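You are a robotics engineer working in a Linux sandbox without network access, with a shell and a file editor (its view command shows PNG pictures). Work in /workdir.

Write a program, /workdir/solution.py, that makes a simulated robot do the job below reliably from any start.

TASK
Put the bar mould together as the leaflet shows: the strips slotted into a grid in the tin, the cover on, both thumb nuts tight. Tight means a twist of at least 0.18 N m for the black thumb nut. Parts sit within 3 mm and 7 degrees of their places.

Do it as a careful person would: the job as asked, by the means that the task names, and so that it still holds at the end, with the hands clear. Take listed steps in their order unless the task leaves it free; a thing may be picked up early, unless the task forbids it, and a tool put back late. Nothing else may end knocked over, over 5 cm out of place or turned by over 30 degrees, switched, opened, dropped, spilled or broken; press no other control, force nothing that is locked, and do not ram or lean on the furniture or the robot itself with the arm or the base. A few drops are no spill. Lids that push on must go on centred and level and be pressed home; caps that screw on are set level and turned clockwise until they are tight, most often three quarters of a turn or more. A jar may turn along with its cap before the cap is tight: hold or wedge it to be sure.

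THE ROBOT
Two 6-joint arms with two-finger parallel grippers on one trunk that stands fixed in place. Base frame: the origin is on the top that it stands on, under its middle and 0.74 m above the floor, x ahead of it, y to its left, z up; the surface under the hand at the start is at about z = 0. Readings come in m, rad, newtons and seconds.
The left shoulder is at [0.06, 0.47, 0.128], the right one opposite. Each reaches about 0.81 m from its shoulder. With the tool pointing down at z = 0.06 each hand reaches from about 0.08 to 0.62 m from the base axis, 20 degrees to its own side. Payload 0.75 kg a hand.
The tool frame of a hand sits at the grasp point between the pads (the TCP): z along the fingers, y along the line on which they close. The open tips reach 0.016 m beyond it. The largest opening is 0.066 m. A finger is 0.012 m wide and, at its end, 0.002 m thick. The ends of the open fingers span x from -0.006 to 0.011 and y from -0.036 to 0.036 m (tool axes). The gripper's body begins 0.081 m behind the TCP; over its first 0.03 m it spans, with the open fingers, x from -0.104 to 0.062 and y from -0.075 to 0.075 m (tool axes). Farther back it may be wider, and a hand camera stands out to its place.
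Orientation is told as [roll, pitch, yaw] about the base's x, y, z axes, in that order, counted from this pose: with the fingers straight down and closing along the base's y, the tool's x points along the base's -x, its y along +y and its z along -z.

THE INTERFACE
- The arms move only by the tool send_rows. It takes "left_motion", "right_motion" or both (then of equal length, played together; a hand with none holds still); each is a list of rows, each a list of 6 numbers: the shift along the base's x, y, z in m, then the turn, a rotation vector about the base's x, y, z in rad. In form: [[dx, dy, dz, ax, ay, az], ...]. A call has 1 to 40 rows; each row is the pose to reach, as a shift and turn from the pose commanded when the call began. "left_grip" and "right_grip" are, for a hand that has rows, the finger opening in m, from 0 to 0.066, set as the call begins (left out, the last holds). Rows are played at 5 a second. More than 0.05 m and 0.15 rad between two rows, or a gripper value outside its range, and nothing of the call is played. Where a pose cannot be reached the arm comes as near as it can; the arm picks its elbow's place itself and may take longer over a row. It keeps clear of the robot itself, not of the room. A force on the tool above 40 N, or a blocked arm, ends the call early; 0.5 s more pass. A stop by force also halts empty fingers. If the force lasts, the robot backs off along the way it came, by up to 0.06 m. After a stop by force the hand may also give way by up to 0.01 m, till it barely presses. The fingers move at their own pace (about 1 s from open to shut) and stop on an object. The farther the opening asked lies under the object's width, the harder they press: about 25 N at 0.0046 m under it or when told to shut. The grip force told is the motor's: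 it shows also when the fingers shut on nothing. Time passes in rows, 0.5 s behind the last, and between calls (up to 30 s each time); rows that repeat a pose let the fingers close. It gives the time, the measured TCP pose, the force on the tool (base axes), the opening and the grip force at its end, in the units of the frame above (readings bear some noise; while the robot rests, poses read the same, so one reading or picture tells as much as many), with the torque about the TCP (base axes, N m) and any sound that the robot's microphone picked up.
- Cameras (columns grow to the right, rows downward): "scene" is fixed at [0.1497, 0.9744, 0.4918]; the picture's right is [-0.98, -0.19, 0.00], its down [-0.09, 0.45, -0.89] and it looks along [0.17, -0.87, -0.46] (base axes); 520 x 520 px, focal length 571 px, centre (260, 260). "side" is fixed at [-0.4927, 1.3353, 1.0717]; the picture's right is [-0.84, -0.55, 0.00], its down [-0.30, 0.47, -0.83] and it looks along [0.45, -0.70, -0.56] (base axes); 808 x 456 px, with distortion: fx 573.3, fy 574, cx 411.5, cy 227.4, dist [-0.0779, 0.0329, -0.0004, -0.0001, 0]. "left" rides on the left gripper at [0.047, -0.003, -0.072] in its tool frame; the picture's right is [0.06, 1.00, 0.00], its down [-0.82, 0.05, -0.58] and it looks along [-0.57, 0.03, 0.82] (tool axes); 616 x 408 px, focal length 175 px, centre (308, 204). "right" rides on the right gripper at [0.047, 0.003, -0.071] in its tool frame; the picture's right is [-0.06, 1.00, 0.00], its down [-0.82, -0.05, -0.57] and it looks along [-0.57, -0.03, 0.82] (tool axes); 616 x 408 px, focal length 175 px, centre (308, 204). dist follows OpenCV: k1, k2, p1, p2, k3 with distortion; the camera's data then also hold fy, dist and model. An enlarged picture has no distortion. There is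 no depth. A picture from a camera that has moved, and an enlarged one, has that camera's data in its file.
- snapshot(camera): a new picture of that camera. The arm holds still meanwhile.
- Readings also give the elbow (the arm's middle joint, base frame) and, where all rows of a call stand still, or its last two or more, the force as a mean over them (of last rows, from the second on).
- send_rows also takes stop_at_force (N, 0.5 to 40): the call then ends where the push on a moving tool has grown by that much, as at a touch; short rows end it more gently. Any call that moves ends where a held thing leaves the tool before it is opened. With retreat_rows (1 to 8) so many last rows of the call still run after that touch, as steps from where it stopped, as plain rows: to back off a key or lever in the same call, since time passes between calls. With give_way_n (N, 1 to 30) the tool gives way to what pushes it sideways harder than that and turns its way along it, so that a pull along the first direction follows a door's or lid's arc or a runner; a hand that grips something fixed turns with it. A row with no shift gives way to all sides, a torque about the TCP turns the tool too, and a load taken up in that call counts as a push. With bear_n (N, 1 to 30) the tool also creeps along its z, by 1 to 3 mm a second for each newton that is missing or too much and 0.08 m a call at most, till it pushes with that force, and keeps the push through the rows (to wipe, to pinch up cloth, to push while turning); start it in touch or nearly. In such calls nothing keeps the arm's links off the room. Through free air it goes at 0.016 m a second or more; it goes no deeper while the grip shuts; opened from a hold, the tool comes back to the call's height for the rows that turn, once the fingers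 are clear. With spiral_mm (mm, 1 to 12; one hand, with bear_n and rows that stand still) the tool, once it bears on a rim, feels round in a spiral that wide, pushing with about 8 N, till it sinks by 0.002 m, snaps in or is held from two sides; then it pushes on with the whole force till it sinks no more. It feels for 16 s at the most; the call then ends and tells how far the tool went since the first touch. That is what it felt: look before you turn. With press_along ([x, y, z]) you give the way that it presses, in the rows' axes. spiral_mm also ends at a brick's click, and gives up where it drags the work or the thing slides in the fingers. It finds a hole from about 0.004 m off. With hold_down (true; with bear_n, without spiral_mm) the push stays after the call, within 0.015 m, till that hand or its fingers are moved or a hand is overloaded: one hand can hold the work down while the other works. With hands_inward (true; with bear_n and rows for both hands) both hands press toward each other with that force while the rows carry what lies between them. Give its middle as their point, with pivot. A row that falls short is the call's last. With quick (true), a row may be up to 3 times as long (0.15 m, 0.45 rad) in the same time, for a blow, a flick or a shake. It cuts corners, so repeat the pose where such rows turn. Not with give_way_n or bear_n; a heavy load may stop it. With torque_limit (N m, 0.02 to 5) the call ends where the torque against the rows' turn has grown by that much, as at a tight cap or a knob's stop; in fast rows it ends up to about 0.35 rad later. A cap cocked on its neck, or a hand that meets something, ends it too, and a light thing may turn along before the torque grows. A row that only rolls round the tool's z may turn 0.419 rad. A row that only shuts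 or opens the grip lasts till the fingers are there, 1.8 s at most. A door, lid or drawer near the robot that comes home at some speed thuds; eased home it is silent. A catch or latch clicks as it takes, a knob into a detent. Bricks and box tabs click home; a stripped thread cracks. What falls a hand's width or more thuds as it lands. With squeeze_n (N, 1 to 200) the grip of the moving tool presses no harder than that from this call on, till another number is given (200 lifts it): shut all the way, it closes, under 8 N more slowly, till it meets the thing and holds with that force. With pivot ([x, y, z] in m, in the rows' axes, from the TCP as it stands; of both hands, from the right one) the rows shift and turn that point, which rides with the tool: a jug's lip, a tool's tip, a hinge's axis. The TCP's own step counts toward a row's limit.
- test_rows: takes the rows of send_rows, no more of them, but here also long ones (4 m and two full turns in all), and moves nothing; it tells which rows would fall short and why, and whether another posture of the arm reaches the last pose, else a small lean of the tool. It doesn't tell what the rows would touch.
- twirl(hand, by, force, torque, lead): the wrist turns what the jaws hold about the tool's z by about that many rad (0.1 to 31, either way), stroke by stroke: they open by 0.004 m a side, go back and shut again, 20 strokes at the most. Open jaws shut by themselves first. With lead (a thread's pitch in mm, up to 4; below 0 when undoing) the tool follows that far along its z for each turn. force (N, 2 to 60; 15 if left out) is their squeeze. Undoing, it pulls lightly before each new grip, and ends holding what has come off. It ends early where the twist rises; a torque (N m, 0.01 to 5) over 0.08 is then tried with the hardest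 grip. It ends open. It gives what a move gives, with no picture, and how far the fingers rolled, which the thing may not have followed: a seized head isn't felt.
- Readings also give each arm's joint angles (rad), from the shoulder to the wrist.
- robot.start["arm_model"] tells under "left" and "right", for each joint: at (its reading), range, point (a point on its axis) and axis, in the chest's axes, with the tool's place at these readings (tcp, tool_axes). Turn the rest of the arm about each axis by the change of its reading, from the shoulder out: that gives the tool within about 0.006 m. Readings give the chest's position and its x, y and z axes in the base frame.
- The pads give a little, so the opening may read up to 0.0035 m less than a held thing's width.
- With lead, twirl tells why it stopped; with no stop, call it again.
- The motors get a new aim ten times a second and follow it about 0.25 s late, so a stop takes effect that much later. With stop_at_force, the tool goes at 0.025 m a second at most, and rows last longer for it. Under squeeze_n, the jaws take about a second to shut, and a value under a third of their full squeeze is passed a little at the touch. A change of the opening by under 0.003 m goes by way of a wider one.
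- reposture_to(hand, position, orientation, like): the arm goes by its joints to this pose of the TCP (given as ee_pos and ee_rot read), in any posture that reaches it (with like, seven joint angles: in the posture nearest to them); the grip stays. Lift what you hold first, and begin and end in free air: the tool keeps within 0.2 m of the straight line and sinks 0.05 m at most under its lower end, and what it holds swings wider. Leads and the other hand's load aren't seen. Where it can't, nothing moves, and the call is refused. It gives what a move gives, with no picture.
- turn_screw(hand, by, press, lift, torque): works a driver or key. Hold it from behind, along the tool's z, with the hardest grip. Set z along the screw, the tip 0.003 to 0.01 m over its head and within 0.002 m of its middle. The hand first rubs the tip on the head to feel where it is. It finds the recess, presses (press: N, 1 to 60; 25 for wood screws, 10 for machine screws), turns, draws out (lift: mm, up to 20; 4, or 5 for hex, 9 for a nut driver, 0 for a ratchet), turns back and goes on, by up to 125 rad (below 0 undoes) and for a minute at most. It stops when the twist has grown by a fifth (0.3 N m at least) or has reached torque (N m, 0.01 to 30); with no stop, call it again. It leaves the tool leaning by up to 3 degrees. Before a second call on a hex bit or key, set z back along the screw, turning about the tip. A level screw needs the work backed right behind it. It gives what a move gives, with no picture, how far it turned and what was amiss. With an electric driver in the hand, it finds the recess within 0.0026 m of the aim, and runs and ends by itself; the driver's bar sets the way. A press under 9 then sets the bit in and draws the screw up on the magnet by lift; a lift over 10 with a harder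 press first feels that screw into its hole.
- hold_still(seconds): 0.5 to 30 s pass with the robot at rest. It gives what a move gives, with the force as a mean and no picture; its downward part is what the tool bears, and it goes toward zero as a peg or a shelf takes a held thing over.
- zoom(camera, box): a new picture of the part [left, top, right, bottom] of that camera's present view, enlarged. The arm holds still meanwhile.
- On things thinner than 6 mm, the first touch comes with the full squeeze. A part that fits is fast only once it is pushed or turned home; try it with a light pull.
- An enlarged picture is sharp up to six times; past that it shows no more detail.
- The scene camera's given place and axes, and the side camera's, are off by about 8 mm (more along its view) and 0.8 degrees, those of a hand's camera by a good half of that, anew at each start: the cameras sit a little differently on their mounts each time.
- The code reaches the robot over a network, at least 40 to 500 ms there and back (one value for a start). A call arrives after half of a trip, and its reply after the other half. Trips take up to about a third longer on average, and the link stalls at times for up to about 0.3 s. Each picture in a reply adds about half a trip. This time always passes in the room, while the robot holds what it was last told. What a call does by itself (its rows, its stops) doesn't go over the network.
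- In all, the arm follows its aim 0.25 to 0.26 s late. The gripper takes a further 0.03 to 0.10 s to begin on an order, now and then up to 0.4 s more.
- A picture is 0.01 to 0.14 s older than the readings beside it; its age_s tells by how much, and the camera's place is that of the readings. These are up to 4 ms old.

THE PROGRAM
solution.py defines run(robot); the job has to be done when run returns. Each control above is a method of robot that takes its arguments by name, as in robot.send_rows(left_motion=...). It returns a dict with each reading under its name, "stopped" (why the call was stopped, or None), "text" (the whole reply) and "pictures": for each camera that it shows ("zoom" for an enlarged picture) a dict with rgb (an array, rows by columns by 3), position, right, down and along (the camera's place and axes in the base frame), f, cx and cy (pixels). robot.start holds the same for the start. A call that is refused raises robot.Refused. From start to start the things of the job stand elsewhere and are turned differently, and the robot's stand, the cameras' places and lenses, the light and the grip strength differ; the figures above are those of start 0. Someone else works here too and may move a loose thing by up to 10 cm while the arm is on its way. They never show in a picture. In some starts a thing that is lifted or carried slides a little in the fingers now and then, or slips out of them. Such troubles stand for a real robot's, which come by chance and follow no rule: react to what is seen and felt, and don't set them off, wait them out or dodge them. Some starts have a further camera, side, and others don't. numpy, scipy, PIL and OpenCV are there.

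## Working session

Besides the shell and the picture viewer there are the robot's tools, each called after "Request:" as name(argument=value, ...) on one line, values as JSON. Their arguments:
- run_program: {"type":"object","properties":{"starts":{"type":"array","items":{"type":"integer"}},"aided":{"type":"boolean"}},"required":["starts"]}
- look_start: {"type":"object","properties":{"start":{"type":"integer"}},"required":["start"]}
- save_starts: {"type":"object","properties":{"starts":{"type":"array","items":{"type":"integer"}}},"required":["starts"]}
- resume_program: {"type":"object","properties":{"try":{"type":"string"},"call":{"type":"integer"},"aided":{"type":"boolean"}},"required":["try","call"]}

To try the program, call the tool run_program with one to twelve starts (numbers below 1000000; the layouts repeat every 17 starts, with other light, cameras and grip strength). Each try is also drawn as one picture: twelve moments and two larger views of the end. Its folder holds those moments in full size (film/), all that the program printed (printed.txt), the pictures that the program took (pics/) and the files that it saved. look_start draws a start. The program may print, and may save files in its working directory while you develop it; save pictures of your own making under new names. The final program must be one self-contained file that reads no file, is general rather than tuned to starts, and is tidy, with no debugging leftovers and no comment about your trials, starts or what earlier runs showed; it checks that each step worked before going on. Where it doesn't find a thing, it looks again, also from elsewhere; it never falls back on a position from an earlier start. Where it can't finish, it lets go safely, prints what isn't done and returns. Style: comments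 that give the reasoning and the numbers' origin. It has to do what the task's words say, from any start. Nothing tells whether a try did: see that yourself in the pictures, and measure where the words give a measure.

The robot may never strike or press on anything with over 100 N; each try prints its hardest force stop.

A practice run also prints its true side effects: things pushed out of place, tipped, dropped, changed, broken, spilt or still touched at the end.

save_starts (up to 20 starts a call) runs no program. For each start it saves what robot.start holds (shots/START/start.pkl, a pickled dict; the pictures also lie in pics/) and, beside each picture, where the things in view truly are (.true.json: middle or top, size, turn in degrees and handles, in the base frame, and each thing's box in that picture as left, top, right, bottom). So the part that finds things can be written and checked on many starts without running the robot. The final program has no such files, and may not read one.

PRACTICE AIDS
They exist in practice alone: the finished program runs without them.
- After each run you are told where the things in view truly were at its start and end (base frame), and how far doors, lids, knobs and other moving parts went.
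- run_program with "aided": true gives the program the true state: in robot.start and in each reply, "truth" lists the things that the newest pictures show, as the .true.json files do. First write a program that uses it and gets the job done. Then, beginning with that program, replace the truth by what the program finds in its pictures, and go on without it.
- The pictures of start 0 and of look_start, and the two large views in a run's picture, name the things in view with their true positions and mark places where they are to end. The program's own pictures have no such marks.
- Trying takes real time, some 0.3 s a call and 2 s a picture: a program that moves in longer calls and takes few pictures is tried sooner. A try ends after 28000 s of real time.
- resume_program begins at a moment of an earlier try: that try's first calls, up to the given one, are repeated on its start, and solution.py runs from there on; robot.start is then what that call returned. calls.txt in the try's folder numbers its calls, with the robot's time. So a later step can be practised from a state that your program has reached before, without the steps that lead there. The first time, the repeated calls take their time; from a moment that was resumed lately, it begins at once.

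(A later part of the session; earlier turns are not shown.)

```bash
cd /workdir; ls; wc -l src/*.py dev/*.py; cat build.sh
```

```text
build.sh
dev
mont.py
pics
runs
shots
solution.py
src
start0
sumry.py
t
tmp
    86 src/10_base.py
    19 src/20_parts.py
   231 src/30_edges.py
    75 src/35_shapes.py
    91 src/40_belief.py
   363 src/50_arm.py
   127 src/60_table.py
    95 src/65_loose.py
   363 src/70_job.py
    21 dev/aid.py
    34 dev/drop.py
    66 dev/e10.py
    42 dev/e11.py
    22 dev/e12.py
    22 dev/e13.py
    16 dev/e14.py
    49 dev/e4.py
     8 dev/e5.py
    23 dev/e6.py
    16 dev/e7.py
    25 dev/e8.py
    52 dev/e9.py
    27 dev/ex1.py
    27 dev/ex2.py
    23 dev/ex3.py
    48 dev/ex_base.py
    28 dev/kin0.py
    56 dev/lib.py
    20 dev/reach.py
    12 dev/resume.py
     7 dev/unf.py
   125 dev/vis0.py
   115 dev/wrap.py
  2334 total
#!/bin/bash
# ./build.sh            final program;   ./build.sh dev/x.py ...   with the logging wrapper and extras
cd /workdir
python3 - "$@" <<'P'
import sys,glob
files=sorted(glob.glob('src/*.py'))
if len(sys.argv)>1: files+=['dev/wrap.py']+[a for a in sys.argv[1:] if a!='wrap']
s='\n\n\n'.join(open(f).read().strip('\n') for f in files)+'\n'
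compile(s,'solution.py','exec');open('solution.py','w').write(s);print(len(s.splitlines()),'lines')
P
```

```bash
cd /workdir; cat src/10_base.py src/20_parts.py
```

```text
"""Put the bar mould together: 3 long strips, 5 short strips, the cover, 2 thumb nuts."""
from itertools import islice

import cv2
import numpy as np
from scipy import fft, ndimage
from scipy.spatial.transform import Rotation

MM = 0.001
DEG = np.pi / 180
inv = np.linalg.inv
norm = np.linalg.norm


class Trouble(Exception):
    """A step did not work; the text says which."""


# ---------------------------------------------------------------- poses (4 x 4 matrices)

FINGERS_DOWN = np.diag([-1.0, 1.0, -1.0])


def spin(vector):
    return cv2.Rodrigues(np.asarray(vector, float))[0]


def rotvec(matrix):
    return Rotation.from_matrix(matrix).as_rotvec()


def nearest_rotation(matrix):
    left, _, right = np.linalg.svd(matrix)
    return left @ right


def frame(position=(0, 0, 0), axes=np.eye(3)):
    pose = np.eye(4)
    pose[:3, :3], pose[:3, 3] = axes, position
    return pose


def upright(position, yaw=0.0):
    return frame(position, spin([0, 0, yaw]))


def hand_pose(position, yaw=0.0, lean=0.0):
    """Fingers down, the camera on the -x side at yaw 0; a lean brings it over the fingers."""
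    return frame(position, spin([0, 0, yaw]) @ spin([0, lean, 0]) @ FINGERS_DOWN)


def twist(step):
    return frame(step[:3], spin(step[3:]))


def untwist(pose):
    return np.r_[pose[:3, 3], rotvec(pose[:3, :3])]


def shifted(pose, step):
    """The pose moved along, and turned on the spot about, the base's axes."""
    turn = spin(step[3:]) if len(step) == 6 else np.eye(3)
    return frame(pose[:3, 3] + step[:3], turn @ pose[:3, :3])


def raised(pose, height):
    return shifted(pose, [0, 0, height])


def gap(start, end):
    """The step for which shifted(start, step) is end."""
    return np.r_[end[:3, 3] - start[:3, 3], rotvec(end[:3, :3] @ start[:3, :3].T)]


def carry(pose, points):
    return np.asarray(points, float) @ pose[:3, :3].T + pose[:3, 3]


def heading(pose):
    return np.arctan2(pose[1, 0], pose[0, 0])


def wrapped(angle):
    return (angle + np.pi) % (2 * np.pi) - np.pi


# ---------------------------------------------------------------- the parts' sizes

PITCH = 32 * MM                 # of the grid, both ways
STRIP_THICK, STRIP_HIGH = 2 * MM, 30 * MM
LONG, SHORT = 191 * MM, 127 * MM
SLOT, CHAMFER = 3.5 * MM, 2 * MM
RACK_PITCH, RACK_TOP = 36 * MM, 34 * MM     # between strips; their top edges over the table
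RIM = 41 * MM                   # the tin's rim and ears over the table
TIN_HALF = np.array([99, 67]) * MM
EAR_HALF = np.array([128, 30]) * MM
STUD = 114 * MM                 # from the tin's middle
STUD_HIGH = 16.6 * MM             # over the rim
SEATED = -1 * MM                # a strip's top edge, from the rim
COVER_HALF, PLATE, HOLE = np.array([128, 68]) * MM, 2 * MM, 9 * MM
HANDLE_HALF, HANDLE_TOP = np.array([40, 8]) * MM, 30 * MM
HANDLE_HIGH, HANDLE_BEND = 14 * MM, 3.5 * MM
NUT_WIDE, NUT_HIGH, BORE = 25.8 * MM, 16 * MM, 6.3 * MM
THREAD, LEAD = 6 * MM, 1 * MM   # a nut drops to this height over the cover; its sink for a turn
NEST_HALF, RACK_HALF = np.array([130, 85]) * MM, np.array([110, 160]) * MM
```

```bash
cd /workdir; cat src/70_job.py | head -420
```

```text
# ---------------------------------------------------------------- the job

LOOKOUTS = ((0.33, 0.17), (0.33, 0.43), (0.16, 0.25), (0.3, -0.05), (0.4, -0.2), (0.2, -0.25),
            (0.45, 0.1), (0.18, 0.08), (0.33, -0.43))       # places on the table to look at
GUESSED = doubt(8, 8, 25, 5, 5, 3)      # a match in the maps, as the camera has it
ON_TABLE = doubt(40, 40, 0.4, 0.1, 0.1, 10)
JOSTLED = doubt(0.4, 0.4, 0, 0, 0, 0.15)        # the tin has a millimetre of play in its nest
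TOLERANCE = 2.5 * MM
MAST = 65 * MM                  # the radius of its foot, which stands at the origin, and 15 mm
WOUND = 2.8                     # the wrist's reading at the start of a stroke
TIGHT = 0.3                     # N m; 0.18 is asked, and the wrist's friction may read as 0.1


class Job:
    def __init__(self, robot):
        self.belief = belief = Belief()
        self.arms = [Arm(robot, side, belief) for side in ("left", "right")]
        self.near = self.landmark = self.held = None
        self.table, self.lookouts = Table(), -1
        self.tin = Thing(belief, "the tin", tin_edges(), NEST_HALF, plate_shape(tin_edges(), RIM))
        self.strips = [Strip(belief, number) for number in range(8)]
        self.cover = Cover(belief)
        self.nuts = [Nut(belief, number) for number in range(2)]
        self.rack = Thing(belief, "the rack", np.vstack(
            [placed(rack_slot(number), strip.edges) for number, strip in enumerate(self.strips)]),
            RACK_HALF, rack_shape())

    # ---- looking

    def use(self, arm):
        """One arm works at a time; the other waits high up on its own side."""
        for other in self.arms:
            if other is not arm and norm(gap(other.pose(), other.home)[:3]) > 0.06:
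                other.travel(other.home)

    def survey(self, point, arm=None):
        """Add a picture from over this place to the maps."""
        if arm is None:
            arm = min(self.arms, key=lambda arm: arm.distance(point) - 0.1 * (arm is self.near))
            if self.landmark and not arm.calibrated:    # the tin ties the two arms together
                self.survey(self.tin.pose()[:3, 3], arm)
        self.use(arm)
        outward = (point[:2] - arm.shoulder[:2]) / arm.distance(point)
        # The camera looks ahead of the hand; keep within reach and off the trunk's pole.
        x, y = arm.shoulder[:2] + outward * np.clip(arm.distance(point) - 0.04, 0.24, 0.48)
        arm.travel(hand_pose([max(x, 0.2), y, 0.22], np.arctan2(outward[1], outward[0])), WIDE_OPEN)
        picture = arm.look()
        self.table.add(arm, picture)
        if self.landmark:
            arm.see(picture, self.landmark, least=0.7)
        return arm, picture

    def confirm(self, thing, guess, arm, picture):
        """Fit the edges to a match. The rack's bars also match a slot off, or end for end."""
        def merit(pose):
            thing.put(pose, ON_TABLE)
            fit = arm.fit(picture, thing, GUESSED)
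            return 2 * fit.good.sum() - fit.shown.sum()

        if thing is self.rack:
            guess = max((guess @ upright([0, slots * RACK_PITCH, 0], yaw)
                         for slots in (-1, 0, 1) for yaw in HALF_TURNS), key=merit)
        thing.put(guess, ON_TABLE)
        # A misplaced rack still shows three quarters of its edges, the true one nine tenths.
        return arm.see(picture, thing, 0.82 if thing is self.rack else 0.65, GUESSED)

    def find(self, thing):
        """Look at the best match in the maps from above and fit it; else look from elsewhere."""
        for _ in range(2):
            welcome = np.ones(PLACES.shape[:2])
            if self.landmark:   # the other job's kit lies farther off
                welcome = np.exp(-norm(PLACES - self.tin.pose()[:2, 3], axis=-1) ** 2) \
                    * ~footprint(self.tin.pose(), NEST_HALF)
            for _ in LOOKOUTS:
                for _ in range(3):
                    guess = self.table.match(thing.shape, welcome)
                    if guess is None:
                        break
                    arm, picture = self.survey(guess[:3, 3])
                    again = self.table.match(thing.shape, welcome * footprint(guess, 0.04))
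                    if again is not None:
                        if self.confirm(thing, again, arm, picture):
                            return
                        welcome = welcome * (1 - 0.5 * footprint(again, 0.03))
                self.lookouts += 1
                self.survey(np.array(LOOKOUTS[self.lookouts % len(LOOKOUTS)]))
        raise Trouble(f"{thing.name} was not found")

    def set_up(self):
        """Find the tin, learn the arm's errors by looking at it from several sides, find the rack."""
        for arm in self.arms:
            arm.unfold()
        self.find(self.tin)
        self.landmark, middle = self.tin, self.tin.pose()[:3, 3]
        self.near = arm = min(self.arms, key=lambda arm: arm.distance(middle))
        self.use(arm)
        for yaw, lean, height in ((0, 0, 0.09), (90, 20, 0.1), (-60, 15, 0.12)):
            arm.travel(hand_pose(middle + [0, 0, height], np.sign(arm.shoulder[1]) * yaw * DEG,
                                 lean * DEG), WIDE_OPEN)
            arm.see(arm.look(), self.tin)
        self.find(self.rack)
        for number, strip in enumerate(self.strips):
            strip.put(self.rack.pose() @ rack_slot(number), doubt(1.5, 1, 0.5, 1, 0.2, 0.4), self.rack)

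    # ---- planning

    def heights(self, part):
        return self.table.heights([(self.tin, RIM + STUD_HIGH), (self.rack, RACK_TOP), (part, 0)])

    def plan(self, arm, part, places):
        """The best grip, and the best of the places, that the arm gets through with."""
        heights = None if isinstance(part, Strip) else self.heights(part)

        def dislike(hand):
            if not arm.reaches(hand):
                return np.inf
            wrist = abs(arm.posture(hand)[5])
            return 0.3 * wrist + (heights is not None and clash(heights, carry(hand, hand_hull(part.opening))))

        self.use(arm)
        options = [(rank + dislike(part.pose() @ grip), grip) for rank, grip in part.grips]
        for cost, grip in sorted(options, key=lambda option: option[0]):
            if cost < np.inf and arm.can(part.pose() @ grip):
                ends = [(rank + dislike(pose @ grip), pose, place) for rank, pose, place in places]
                for cost, pose, place in sorted(ends, key=lambda end: end[0])[:4]:
                    if cost < np.inf and arm.can(part.pose() @ grip, pose @ grip):
                        return grip, place
        return None

    def bare_places(self, part):
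        """Free places on the table from which the near arm could take the part, best first."""
        heights, start = self.heights(part), part.pose()
        area = np.mgrid[-1:1:17j, -1:1:9j, 0:0:1j].reshape(3, -1).T * np.r_[part.half + 12 * MM, 0]
        turns = range(-90, 91, 15) if part is self.cover else [0]
        places = []
        for x, y in np.mgrid[0.16:0.42:0.02, -0.2:0.2:0.02].reshape(2, -1).T:
            for turn in turns:
                pose = upright([x, y, part.shape.origin], heading(start) + turn * DEG)
                if self.near.distance(pose[:3, 3]) < 0.64 and not clash(heights, carry(pose, area)):
                    way = sum(clash(heights, carry(raised(shifted(start, gap(start, pose) * share), 0.09), area))
                              for share in (0.25, 0.5, 0.75))
                    stretch = max(arm.distance(pose[:3, 3]) for arm in self.arms)
                    places.append((50 * stretch + abs(turn) / 90 + way, pose, pose))
        places.sort(key=lambda place: place[0])
        return list(islice((place for place in places
                            if any(self.near.reaches(place[1] @ grip) for _, grip in part.grips)), 12))

    # ---- handling

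    def pick(self, arm, part, grip):
        """Come down on the part, looking on the way, since someone may have moved it."""
        arm.travel(raised(part.pose() @ grip, 85 * MM), part.opening)
        for height, step in ((28 * MM, 15 * MM), (0, 5 * MM), (None, None)):
            self.belief.fade(part, 1, doubt(0.5, 0.5, 0, 0, 0, 0.2))
            # From low down the mould may hide a nut; the fingers will tell whether it is there.
            if not arm.see(arm.look(), part, least=0.5) and (step or not isinstance(part, Nut)):
                raise Trouble(f"{part.name} is not where it was")
            if step:
                arm.go(raised(part.pose() @ grip, height), step)
        arm.grip(0)
        # A part that lies against the mast would catch under it, so it is first drawn away.
        x, y, _ = carry(part.pose(), part.edges[:, :3]).T
        away = np.max((np.sqrt(np.maximum(MAST ** 2 - y ** 2, 0)) - x) * (np.abs(y) < MAST), initial=0)
        self.held, self.came_from = part, (shifted(part.pose(), [away, 0, 0]), part.carrier)
        # The pads draw the part into their plane; within it the part stays as it stood.
        off = untwist(inv(arm.pose()) @ part.pose() @ grip) * [1, 0, 1, 0, 1, 0]
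        part.put(arm.pose() @ twist(off) @ inv(grip), doubt(0.4, 0.4, 0.4, 0.4, 0.4, 0.5), arm)
        if part is self.cover:      # a quarter of a kilogram
            self.belief.renew(arm.load, [0.015] * 4 + [0])
        if away:
            arm.go(shifted(arm.pose(), [away, 0, 10 * MM]), step=8 * MM)
        arm.go(raised(arm.pose(), 28 * MM), step=8 * MM)
        arm.go(aloft(arm.pose()))
        self.check_hold(arm, part)

    def check_hold(self, arm, part):
        """See how the part lies in the fingers now, and the tin beyond it."""
        if not part.widths[0] < arm.opening < part.widths[1]:
            raise Trouble(f"{part.name} is not in the fingers")
        picture = arm.look()
        if not part.unseen:
            for scale in (1, 4):
                self.belief.fade(part, 1, scale * part.slides())
                if arm.see(picture, part, least=0.4):
                    break
            arm.hide(picture, part)
        arm.see(picture, self.landmark, least=0.5)

    def lower(self, arm, part, place, aside, within):
        """Bring the held part over place() and down into it, step by step; tell whether it went.

        A part that is held up shows as a hand that lags behind its command."""
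        def target(height):
            return shifted(place(), nudge * along + [0, 0, height])

        def goal(height):
            return target(height) @ inv(part.local())

        clear, *steps = part.steps
        along = np.cross((place() @ inv(part.local()))[:3, 1], [0, 0, 1])
        for attempt, nudge in enumerate(part.nudges):
            if attempt:
                arm.go(raised(arm.pose(), clear + 10 * MM - part.miss(place())[:, 2].mean()), 5 * MM)
                self.belief.fade(self.tin, 1, JOSTLED)
            arm.travel(shifted(goal(clear + 25 * MM), aside))
            self.check_hold(arm, part)
            arm.go(goal(clear + 20 * MM))
            for _ in range(3):
                arm.approach(goal(clear), carry(part.local(), part.probes), within)
                self.check_hold(arm, part)
                if norm(part.miss(target(clear)) * [1, 1, 0.4], axis=1).max() < 2 * within:
                    break
            for height in steps:
                arm.go(goal(height), step=3 * MM, touching=True)
                lag = part.miss(target(max(height, 0)))[:, 2].mean()
                if lag > 4 * MM + part.unseen * (height < 0):
                    break
            else:
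                return True
        return False

    def let_go(self, arm, part, pose, carrier=None):
        arm.grip(part.release)
        self.belief.renew(arm.load, [0] * 5)
        self.held = None
        part.put(pose, part.play, carrier)
        arm.go(raised(arm.pose(), 30 * MM), step=8 * MM)

    def relay(self, part):
        """The far arm brings a part to where the near arm reaches it."""
        arm = next(arm for arm in self.arms if arm is not self.near)
        for lookout in ((0.3, 0.03), (0.22, -0.1)):
            self.survey(np.array(lookout))
        plan = self.plan(arm, part, self.bare_places(part))
        if plan is None:
            raise Trouble(f"no arm gets {part.name} to the tin")
        grip, place = plan
        self.pick(arm, part, grip)
        if not self.lower(arm, part, lambda: place, (0, 0, 0), 3 * MM):
            raise Trouble(f"{part.name} does not come down on the table")
        self.let_go(arm, part, place)
        self.survey(place[:3, 3])

    def seat(self, part):
        """Bring a part to its place in the tin, by way of the table if it lies too far off."""
        arm, tin = self.near, self.tin
        if part.carrier is tin and part is not self.cover:
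            return      # an earlier attempt got this far
        for _ in range(3):
            if part.carrier is None:
                self.find(part)
            plan = self.plan(arm, part, [(0, tin.pose() @ seat, seat) for seat in part.seats])
            if plan or part.carrier:
                break
            self.relay(part)
        if not plan:
            raise Trouble(f"no arm gets {part.name} to the tin")
        grip, seat = plan
        self.pick(arm, part, grip)
        if not self.lower(arm, part, lambda: tin.pose() @ seat, part.aside, part.within):
            raise Trouble(f"{part.name} does not go in")
        self.let_go(arm, part, tin.pose() @ seat, tin)
        self.belief.fade(tin, 1, JOSTLED)
        arm.go(raised(arm.pose(), 40 * MM))
        if part is self.cover:
            self.landmark = part
        seen = arm.see(arm.look(), self.landmark)
        if part is self.cover and not (seen and norm(part.miss(tin.pose() @ seat), axis=1).max() < TOLERANCE):
            raise Trouble("the cover does not sit in its place")

    def on_stud(self, nut):
        """Look whether the nut is on its stud, and how far down."""
        self.belief.fade(self.tin, 1, JOSTLED)
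        self.belief.fade(nut, 1, doubt(0, 0, 0.7, 0, 0, 0))
        picture = self.near.look()
        self.near.see(picture, self.cover)
        return self.near.see(picture, nut, least=0.4)

    def tighten(self, nut):
        """Run the nut down lightly and fast; do the last turns slowly, with the hardest grip."""
        def around():
            return hand_pose(nut.pose()[:3, 3] + [0, 0, 4 * MM + FINGERTIP],
                             heading(arm.pose() @ frame(axes=FINGERS_DOWN)))

        def height():
            if not self.on_stud(nut):
                raise Trouble(f"{nut.name} is not on its stud")
            return nut.local()[2, 3] - PLATE

        arm, firm = self.near, False
        self.seat(nut)
        arm.unfold()    # an earlier stop has left the command known to half a degree only
        arm.travel(hand_pose(nut.pose()[:3, 3] + [0, 0, 70 * MM]), nut.opening)
        if not self.on_stud(nut):
            nut.carrier = None      # the next attempt looks for it on the table
            raise Trouble(f"{nut.name} has come off its stud")
        arm.go(around(), step=8 * MM)
        arm.relax()
        for stroke in range(20):
            arm.roll(WOUND, 0.3)
            firm = height() < 1.5 * LEAD or firm or stroke >= 5
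            for _ in range(3):
                if np.abs(gap(around(), arm.pose()) / [1.5, 1.5, 2, 30, 30, 1e3]).max() > MM:
                    arm.go(around(), step=5 * MM)
            arm.relax()
            tight = False
            try:
                arm.grip(0, 200 if firm else 15)
                if not nut.widths[0] < arm.opening < nut.widths[1]:
                    raise Trouble(f"{nut.name} is not in the fingers")
                if not firm:
                    firm = arm.roll(-WOUND, 0.3, LEAD * WOUND / np.pi, torque_limit=0.22)
                elif arm.roll(WOUND - 2.7, 0.07, torque_limit=0.22):
                    tight = arm.wind_up(TIGHT)
            finally:
                arm.grip(nut.release)
            if tight:
                arm.go(raised(arm.pose(), 30 * MM), step=8 * MM)
                if height() > TOLERANCE:
                    raise Trouble(f"{nut.name} jams on its stud")
                return
        raise Trouble(f"{nut.name} does not get tight")

    # ---- when a step has not worked

    def back_off(self):
        for arm in self.arms:
            if arm.pose()[2, 3] < TRAVEL - 8 * MM:
                arm.go(aloft(arm.pose()), step=8 * MM)

    def recover(self):
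        """Get both hands empty and clear. What is still held goes back to where it came from."""
        part = self.held
        if part:
            self.back_off()
            arm, (pose, carrier) = part.carrier, self.came_from
            if part.widths[0] < arm.opening < part.widths[1]:
                self.lower(arm, part, lambda: pose, (0, 0, 0), part.within)
            self.let_go(arm, part, pose, carrier)
        self.back_off()

    def insist(self, step, *arguments):
        for _ in range(6):
            try:
                self.recover()
                step(*arguments)
                return True
            except Trouble as trouble:
                print("Trouble:", trouble)
        return False


def run(robot):
    job = Job(robot)
    steps = [(job.seat, part, "in its place") for part in (*job.strips, job.cover, *job.nuts)] \
        + [(job.tighten, nut, "tight") for nut in job.nuts]
    if job.insist(job.set_up):
        while steps and job.insist(*steps[0][:2]):
            _, part, state = steps.pop(0)
            print(part.name, "is", state)
    job.insist(job.use, None)
    for _, part, state in steps:
        print("Not done:", part.name, "is not", state)
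```

```bash
cd /workdir; cat src/60_table.py src/65_loose.py
```

```text
# ---------------------------------------------------------------- the table, seen from above

CELL = 2 * MM
PLACES = np.mgrid[-0.1:0.7:CELL, -0.7:0.7:CELL].transpose(1, 2, 0)


def read_map(values, points):
    cells = (points[:, :2] - PLACES[0, 0]) / CELL
    return ndimage.map_coordinates(values, cells.T, order=1, mode="nearest")


def footprint(pose, half):
    """Which cells lie under a rectangle."""
    return np.all(np.abs((PLACES - pose[:2, 3]) @ upright((0, 0, 0), heading(pose))[:2, :2]) < half, -1)


def beside(edges, distance):
    return edges[:, :2] + distance * edges[:, 6:8]


class Table:
    """Maps made of the pictures that the empty hands took from high up."""

    def __init__(self):
        self.views = []

    def add(self, arm, picture):
        self.views = self.views[-20:] + [(arm, arm.angles, picture)]

    def maps(self, height):
        """How grey, how black and how taken each place is at that height, from 0 to 1.

        The newest picture counts, up to 45 degrees from straight down. Its greyest twentieth
        gives the colour cast. The table is about 0.4 redder than that and wood 0.6; wood and
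        tape are also yellower than the table, by 0.07 or more."""
        maps = np.multiply.outer([0.6, 0, 0.5], np.ones(PLACES.shape[:2])).astype(np.float32)
        for arm, angles, picture in self.views:
            camera = arm.camera(angles)
            rows, columns = np.nonzero(norm(PLACES - camera[:2, 3], axis=-1) < camera[2, 3] - height)
            points = np.c_[PLACES[rows, columns], np.full(len(rows), height)]
            pixels = picture.project(carry(inv(camera), points))
            shown = picture.inside(pixels)
            column, row = pixels[shown].round().astype(int).T
            smooth = cv2.GaussianBlur(picture.rgb, (0, 0), 1)
            rgb = smooth[row, column]
            grey = np.clip(1 - (redness(rgb) - np.percentile(redness(smooth), 5)) / 0.6, 0, 1)
            if np.any(grey < 0.6):
                yellow = np.log(rgb + 12) @ [-1, 2, -1]
                wood = yellow > np.percentile(yellow[grey < 0.6], 25) + 0.07
                black = grey * np.clip((180 - rgb.mean(1)) / 50, 0, 1)
                maps[:, rows[shown], columns[shown]] = grey, black, (grey > 0.77) | wood
        return maps

    def match(self, shape, welcome):
        """The pose at which a shape is most grey (or black) inside and least grey around."""
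        grey, black = (fft.rfft2(cv2.GaussianBlur(values, (0, 0), 1))
                       for values in self.maps(shape.height)[:2])

        def mean_at(points, yaw):
            kernel = np.zeros(PLACES.shape[:2], np.float32)
            cells = np.round(-points @ spin([0, 0, -yaw])[:2, :2] / CELL).astype(int)
            np.add.at(kernel, tuple(cells.T), 1 / len(points))
            return fft.rfft2(kernel)

        best, pose = shape.least, None
        for yaw in shape.yaws:
            score = welcome * fft.irfft2((black if shape.black else grey) * mean_at(shape.inside, yaw)
                                         - grey * mean_at(shape.outside, yaw))
            if score.max() > best:
                best = score.max()
                pose = upright([*PLACES.reshape(-1, 2)[score.argmax()], shape.origin], yaw)
        return pose

    def heights(self, things):
        """How high things may stand. What is none of these, or was not seen, is taken to rise
        steeply from its outline, which is on the safe side for the leaflet and the pillars."""
        taken = self.maps(0.0)[2] > 0
        known = np.zeros(taken.shape)
        for thing, height in things:
            taken &= ~footprint(thing.pose(), thing.half + 10 * MM)     # with its smear
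            known = np.maximum(known, height * footprint(thing.pose(), thing.half))
        taken = ndimage.binary_closing(ndimage.binary_opening(taken, iterations=2), iterations=3)
        unknown = taken * 0.02 + 4 * CELL * ndimage.distance_transform_edt(taken)
        return ndimage.maximum_filter(np.maximum(known, unknown), 5)


def clash(heights, points):
    """How deep these points lie in things, in centimetres added up; no point counts over 3."""
    return np.clip((read_map(heights, points) - np.maximum(points[:, 2], 0)) / 0.01, 0, 3).sum()


class Shape:
    """What Table.match looks for: points inside and around an outline at some height."""

    def __init__(self, inside, outside, height, origin, turn, least, black=False):
        self.inside, self.outside = np.vstack(inside), np.vstack(outside)
        self.height, self.origin, self.least, self.black = height, origin, least, black
        self.yaws = np.arange(0, turn, 3) * DEG


def plate_shape(edges, height):
    return Shape([beside(edges, -5 * MM), beside(edges, -10 * MM)],
                 [beside(edges, 6 * MM), beside(edges, 12 * MM)], height, height, 180, 0.25)


def rack_slot(number):
    """Where a strip stands in the rack's frame: the three long ones first."""
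    return frame([0, (3.5 - number) * RACK_PITCH, 0])


def rack_shape():
    """Grey bars, with wood between them and beyond their ends."""
    inside, outside = [], []
    for number, length in enumerate([LONG] * 3 + [SHORT] * 5):
        bar = np.arange(-length / 2, length / 2, 4 * MM)[1:, None] * [1, 0]
        ends = [[way * (length / 2 + beyond * MM), 0] for way in SIGNS for beyond in (8, 12, 16)]
        middle = rack_slot(number)[:2, 3]
        inside.append(middle + bar)
        outside += [middle + ends] + [middle + bar + [0, way * RACK_PITCH / 2] for way in SIGNS]
    return Shape(inside, outside, RACK_TOP - 8 * MM, RACK_TOP, 360, 0.1)


def nut_shape():
    def rings(*radii):
        return [circle(0, radius * MM, DARK, 24)[:, :2] for radius in radii]

    return Shape(rings(6, 10), rings(20, 24), 10 * MM, 0, 1, 0.25, black=True)
# ---------------------------------------------------------------- the parts, as the hands use them

HALF_TURNS = (0, np.pi)


def pinch(point, yaw=0.0, lean=0.0):
    """The hand pose that has the fingertips at this point; their middle is 3.5 mm off the axis."""
    return hand_pose(point, yaw, lean) @ frame([-3.5 * MM, 0, -FINGERTIP])


def hand_hull(opening):
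    """Points that should be free (tool frame): on the fingers, on the underside of the gripper's
    body, and on the camera's line of sight to the pads."""
    fingers = [corner + share * (above - corner) for side in SIGNS for share in (0, 0.3, 0.6, 1)
               for corner, above in finger_corners(opening, side)[[[1, 0], [2, 3]], :]]
    body = np.mgrid[-104:62:5j, -75:75:5j, -81:-81:1j].reshape(3, -1).T * MM
    return np.vstack([fingers, body, np.linspace([12, 0, 5], [47, 0, -72], 8) * MM])


class Part(Thing):
    """Something to pick up and seat. Each kind says:

    grips     (dislike, hand pose in its frame)     seats    its poses in the tin's frame
    opening   to come down over it                  release  to let go of it
    widths    what the shut fingers may read        probes   the points that must meet the tin
    steps     heights over the seat: just clear of it, just in, and so on, to pressed home
    aside     from where the tin is seen past it    within   how well the probes are aimed
    unseen    how far it may have slid down in the fingers without the camera telling
    play      how far from its seat it may settle   nudges   where to try, along the camera's view
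    """

    aside, within, unseen = (0, 0, 0), 0.8 * MM, 0
    nudges = np.array([0, 0, 2, -2]) * MM
    play = doubt(1.5, 1.5, 2, 1, 1, 0.5)

    def miss(self, place):
        """How far each probe is from where it would be at that place."""
        return carry(self.pose(), self.probes) - carry(place, self.probes)

    def slides(self):
        """The ways in which it may shift in the fingers: down, and swinging about the pads."""
        hand = inv(self.local())
        pads, axis = carry(hand, [0, 0, FINGERTIP - 6 * MM]), hand[:3, 1]
        return np.vstack([np.diag(doubt(0.2, 0.2, 2, 0.4, 0.4, 0.2)),
                          np.r_[np.cross(pads, axis), axis] * 2 * DEG])


class Strip(Part):
    opening, release, widths = 20 * MM, 12 * MM, (0.5 * MM, 4 * MM)
    steps, unseen = np.array([33, 22, 10, -2]) * MM, 5 * MM
    nudges = (0, 0)     # an end that meets the rim tips the strip, and only a new grip helps

    def __init__(self, belief, number):
        length = LONG if number < 3 else SHORT
        super().__init__(belief, f"strip {number + 1}", strip_edges(length), (length / 2, MM))
        self.probes = [[way * length / 2, 0, -STRIP_HIGH] for way in SIGNS]
        if length == LONG:
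            seat = upright([0, (1 - number) * PITCH, SEATED])
            # The lean shows the tin's end; next to the arm's base only an end can be had.
            holds = ((0, 20), (0, 0), (48, 0), (72, 0), (72, -20), (68, -32))
        else:
            seat = upright([(number - 5) * PITCH, 0, SEATED], np.pi / 2)
            holds = ((16, 0),)      # between two long strips, so that the fingers fit into a cell
        self.seats = [seat @ upright((0, 0, 0), yaw) for yaw in HALF_TURNS]
        self.grips = [(rank, upright((0, 0, 0), yaw) @ pinch([-off * MM, 0, -12 * MM], 0, lean * DEG))
                      for rank, (off, lean) in enumerate(holds) for yaw in HALF_TURNS]


class Cover(Part):
    opening, release, widths = 40 * MM, 40 * MM, (11 * MM, 18 * MM)
    steps = np.array([STUD_HIGH + 3 * MM, 11 * MM, -4 * MM])
    probes = [[way * STUD, 0, -PLATE] for way in SIGNS]
    seats = [upright([0, 0, PLATE], yaw) for yaw in HALF_TURNS]
    grips = [(abs(lean) / 8, pinch([0, 0, HANDLE_TOP - 16 * MM], yaw, lean * DEG))
             for lean in (0, -12, 12, -24) for yaw in HALF_TURNS]
    aside = (-60 * MM, 30 * MM, 0)

    def __init__(self, belief):
        super().__init__(belief, "the cover", cover_edges(), COVER_HALF,
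                         plate_shape(box_edges(COVER_HALF, 0, PLATE, METAL), PLATE))


class Nut(Part):
    opening, release, widths = 42 * MM, 42 * MM, (23 * MM, 28.5 * MM)
    steps = np.array([STUD_HIGH - PLATE - THREAD + 3 * MM, -1.5 * MM])
    probes, within, play = [[0, 0, 0]], 0.6 * MM, doubt(0.3, 0.3, 1, 0.5, 0.5, 0.1)
    # The pads lie on the lobes, 10 mm up, and the tool's axis goes through the nut's middle.
    grips = [(abs(lean) / 5, hand_pose([0, 0, 10 * MM], yaw * DEG, lean * DEG)
              @ frame([0, 0, 6 * MM - FINGERTIP])) for lean in (0, -20, 20) for yaw in range(0, 360, 15)]

    def __init__(self, belief, number):
        super().__init__(belief, f"thumb nut {number + 1}", nut_edges(), [NUT_WIDE / 2] * 2,
                         nut_shape())
        self.seats = [upright([SIGNS[number] * STUD, 0, PLATE + THREAD], yaw * DEG)
                      for yaw in range(0, 360, 30)]
```

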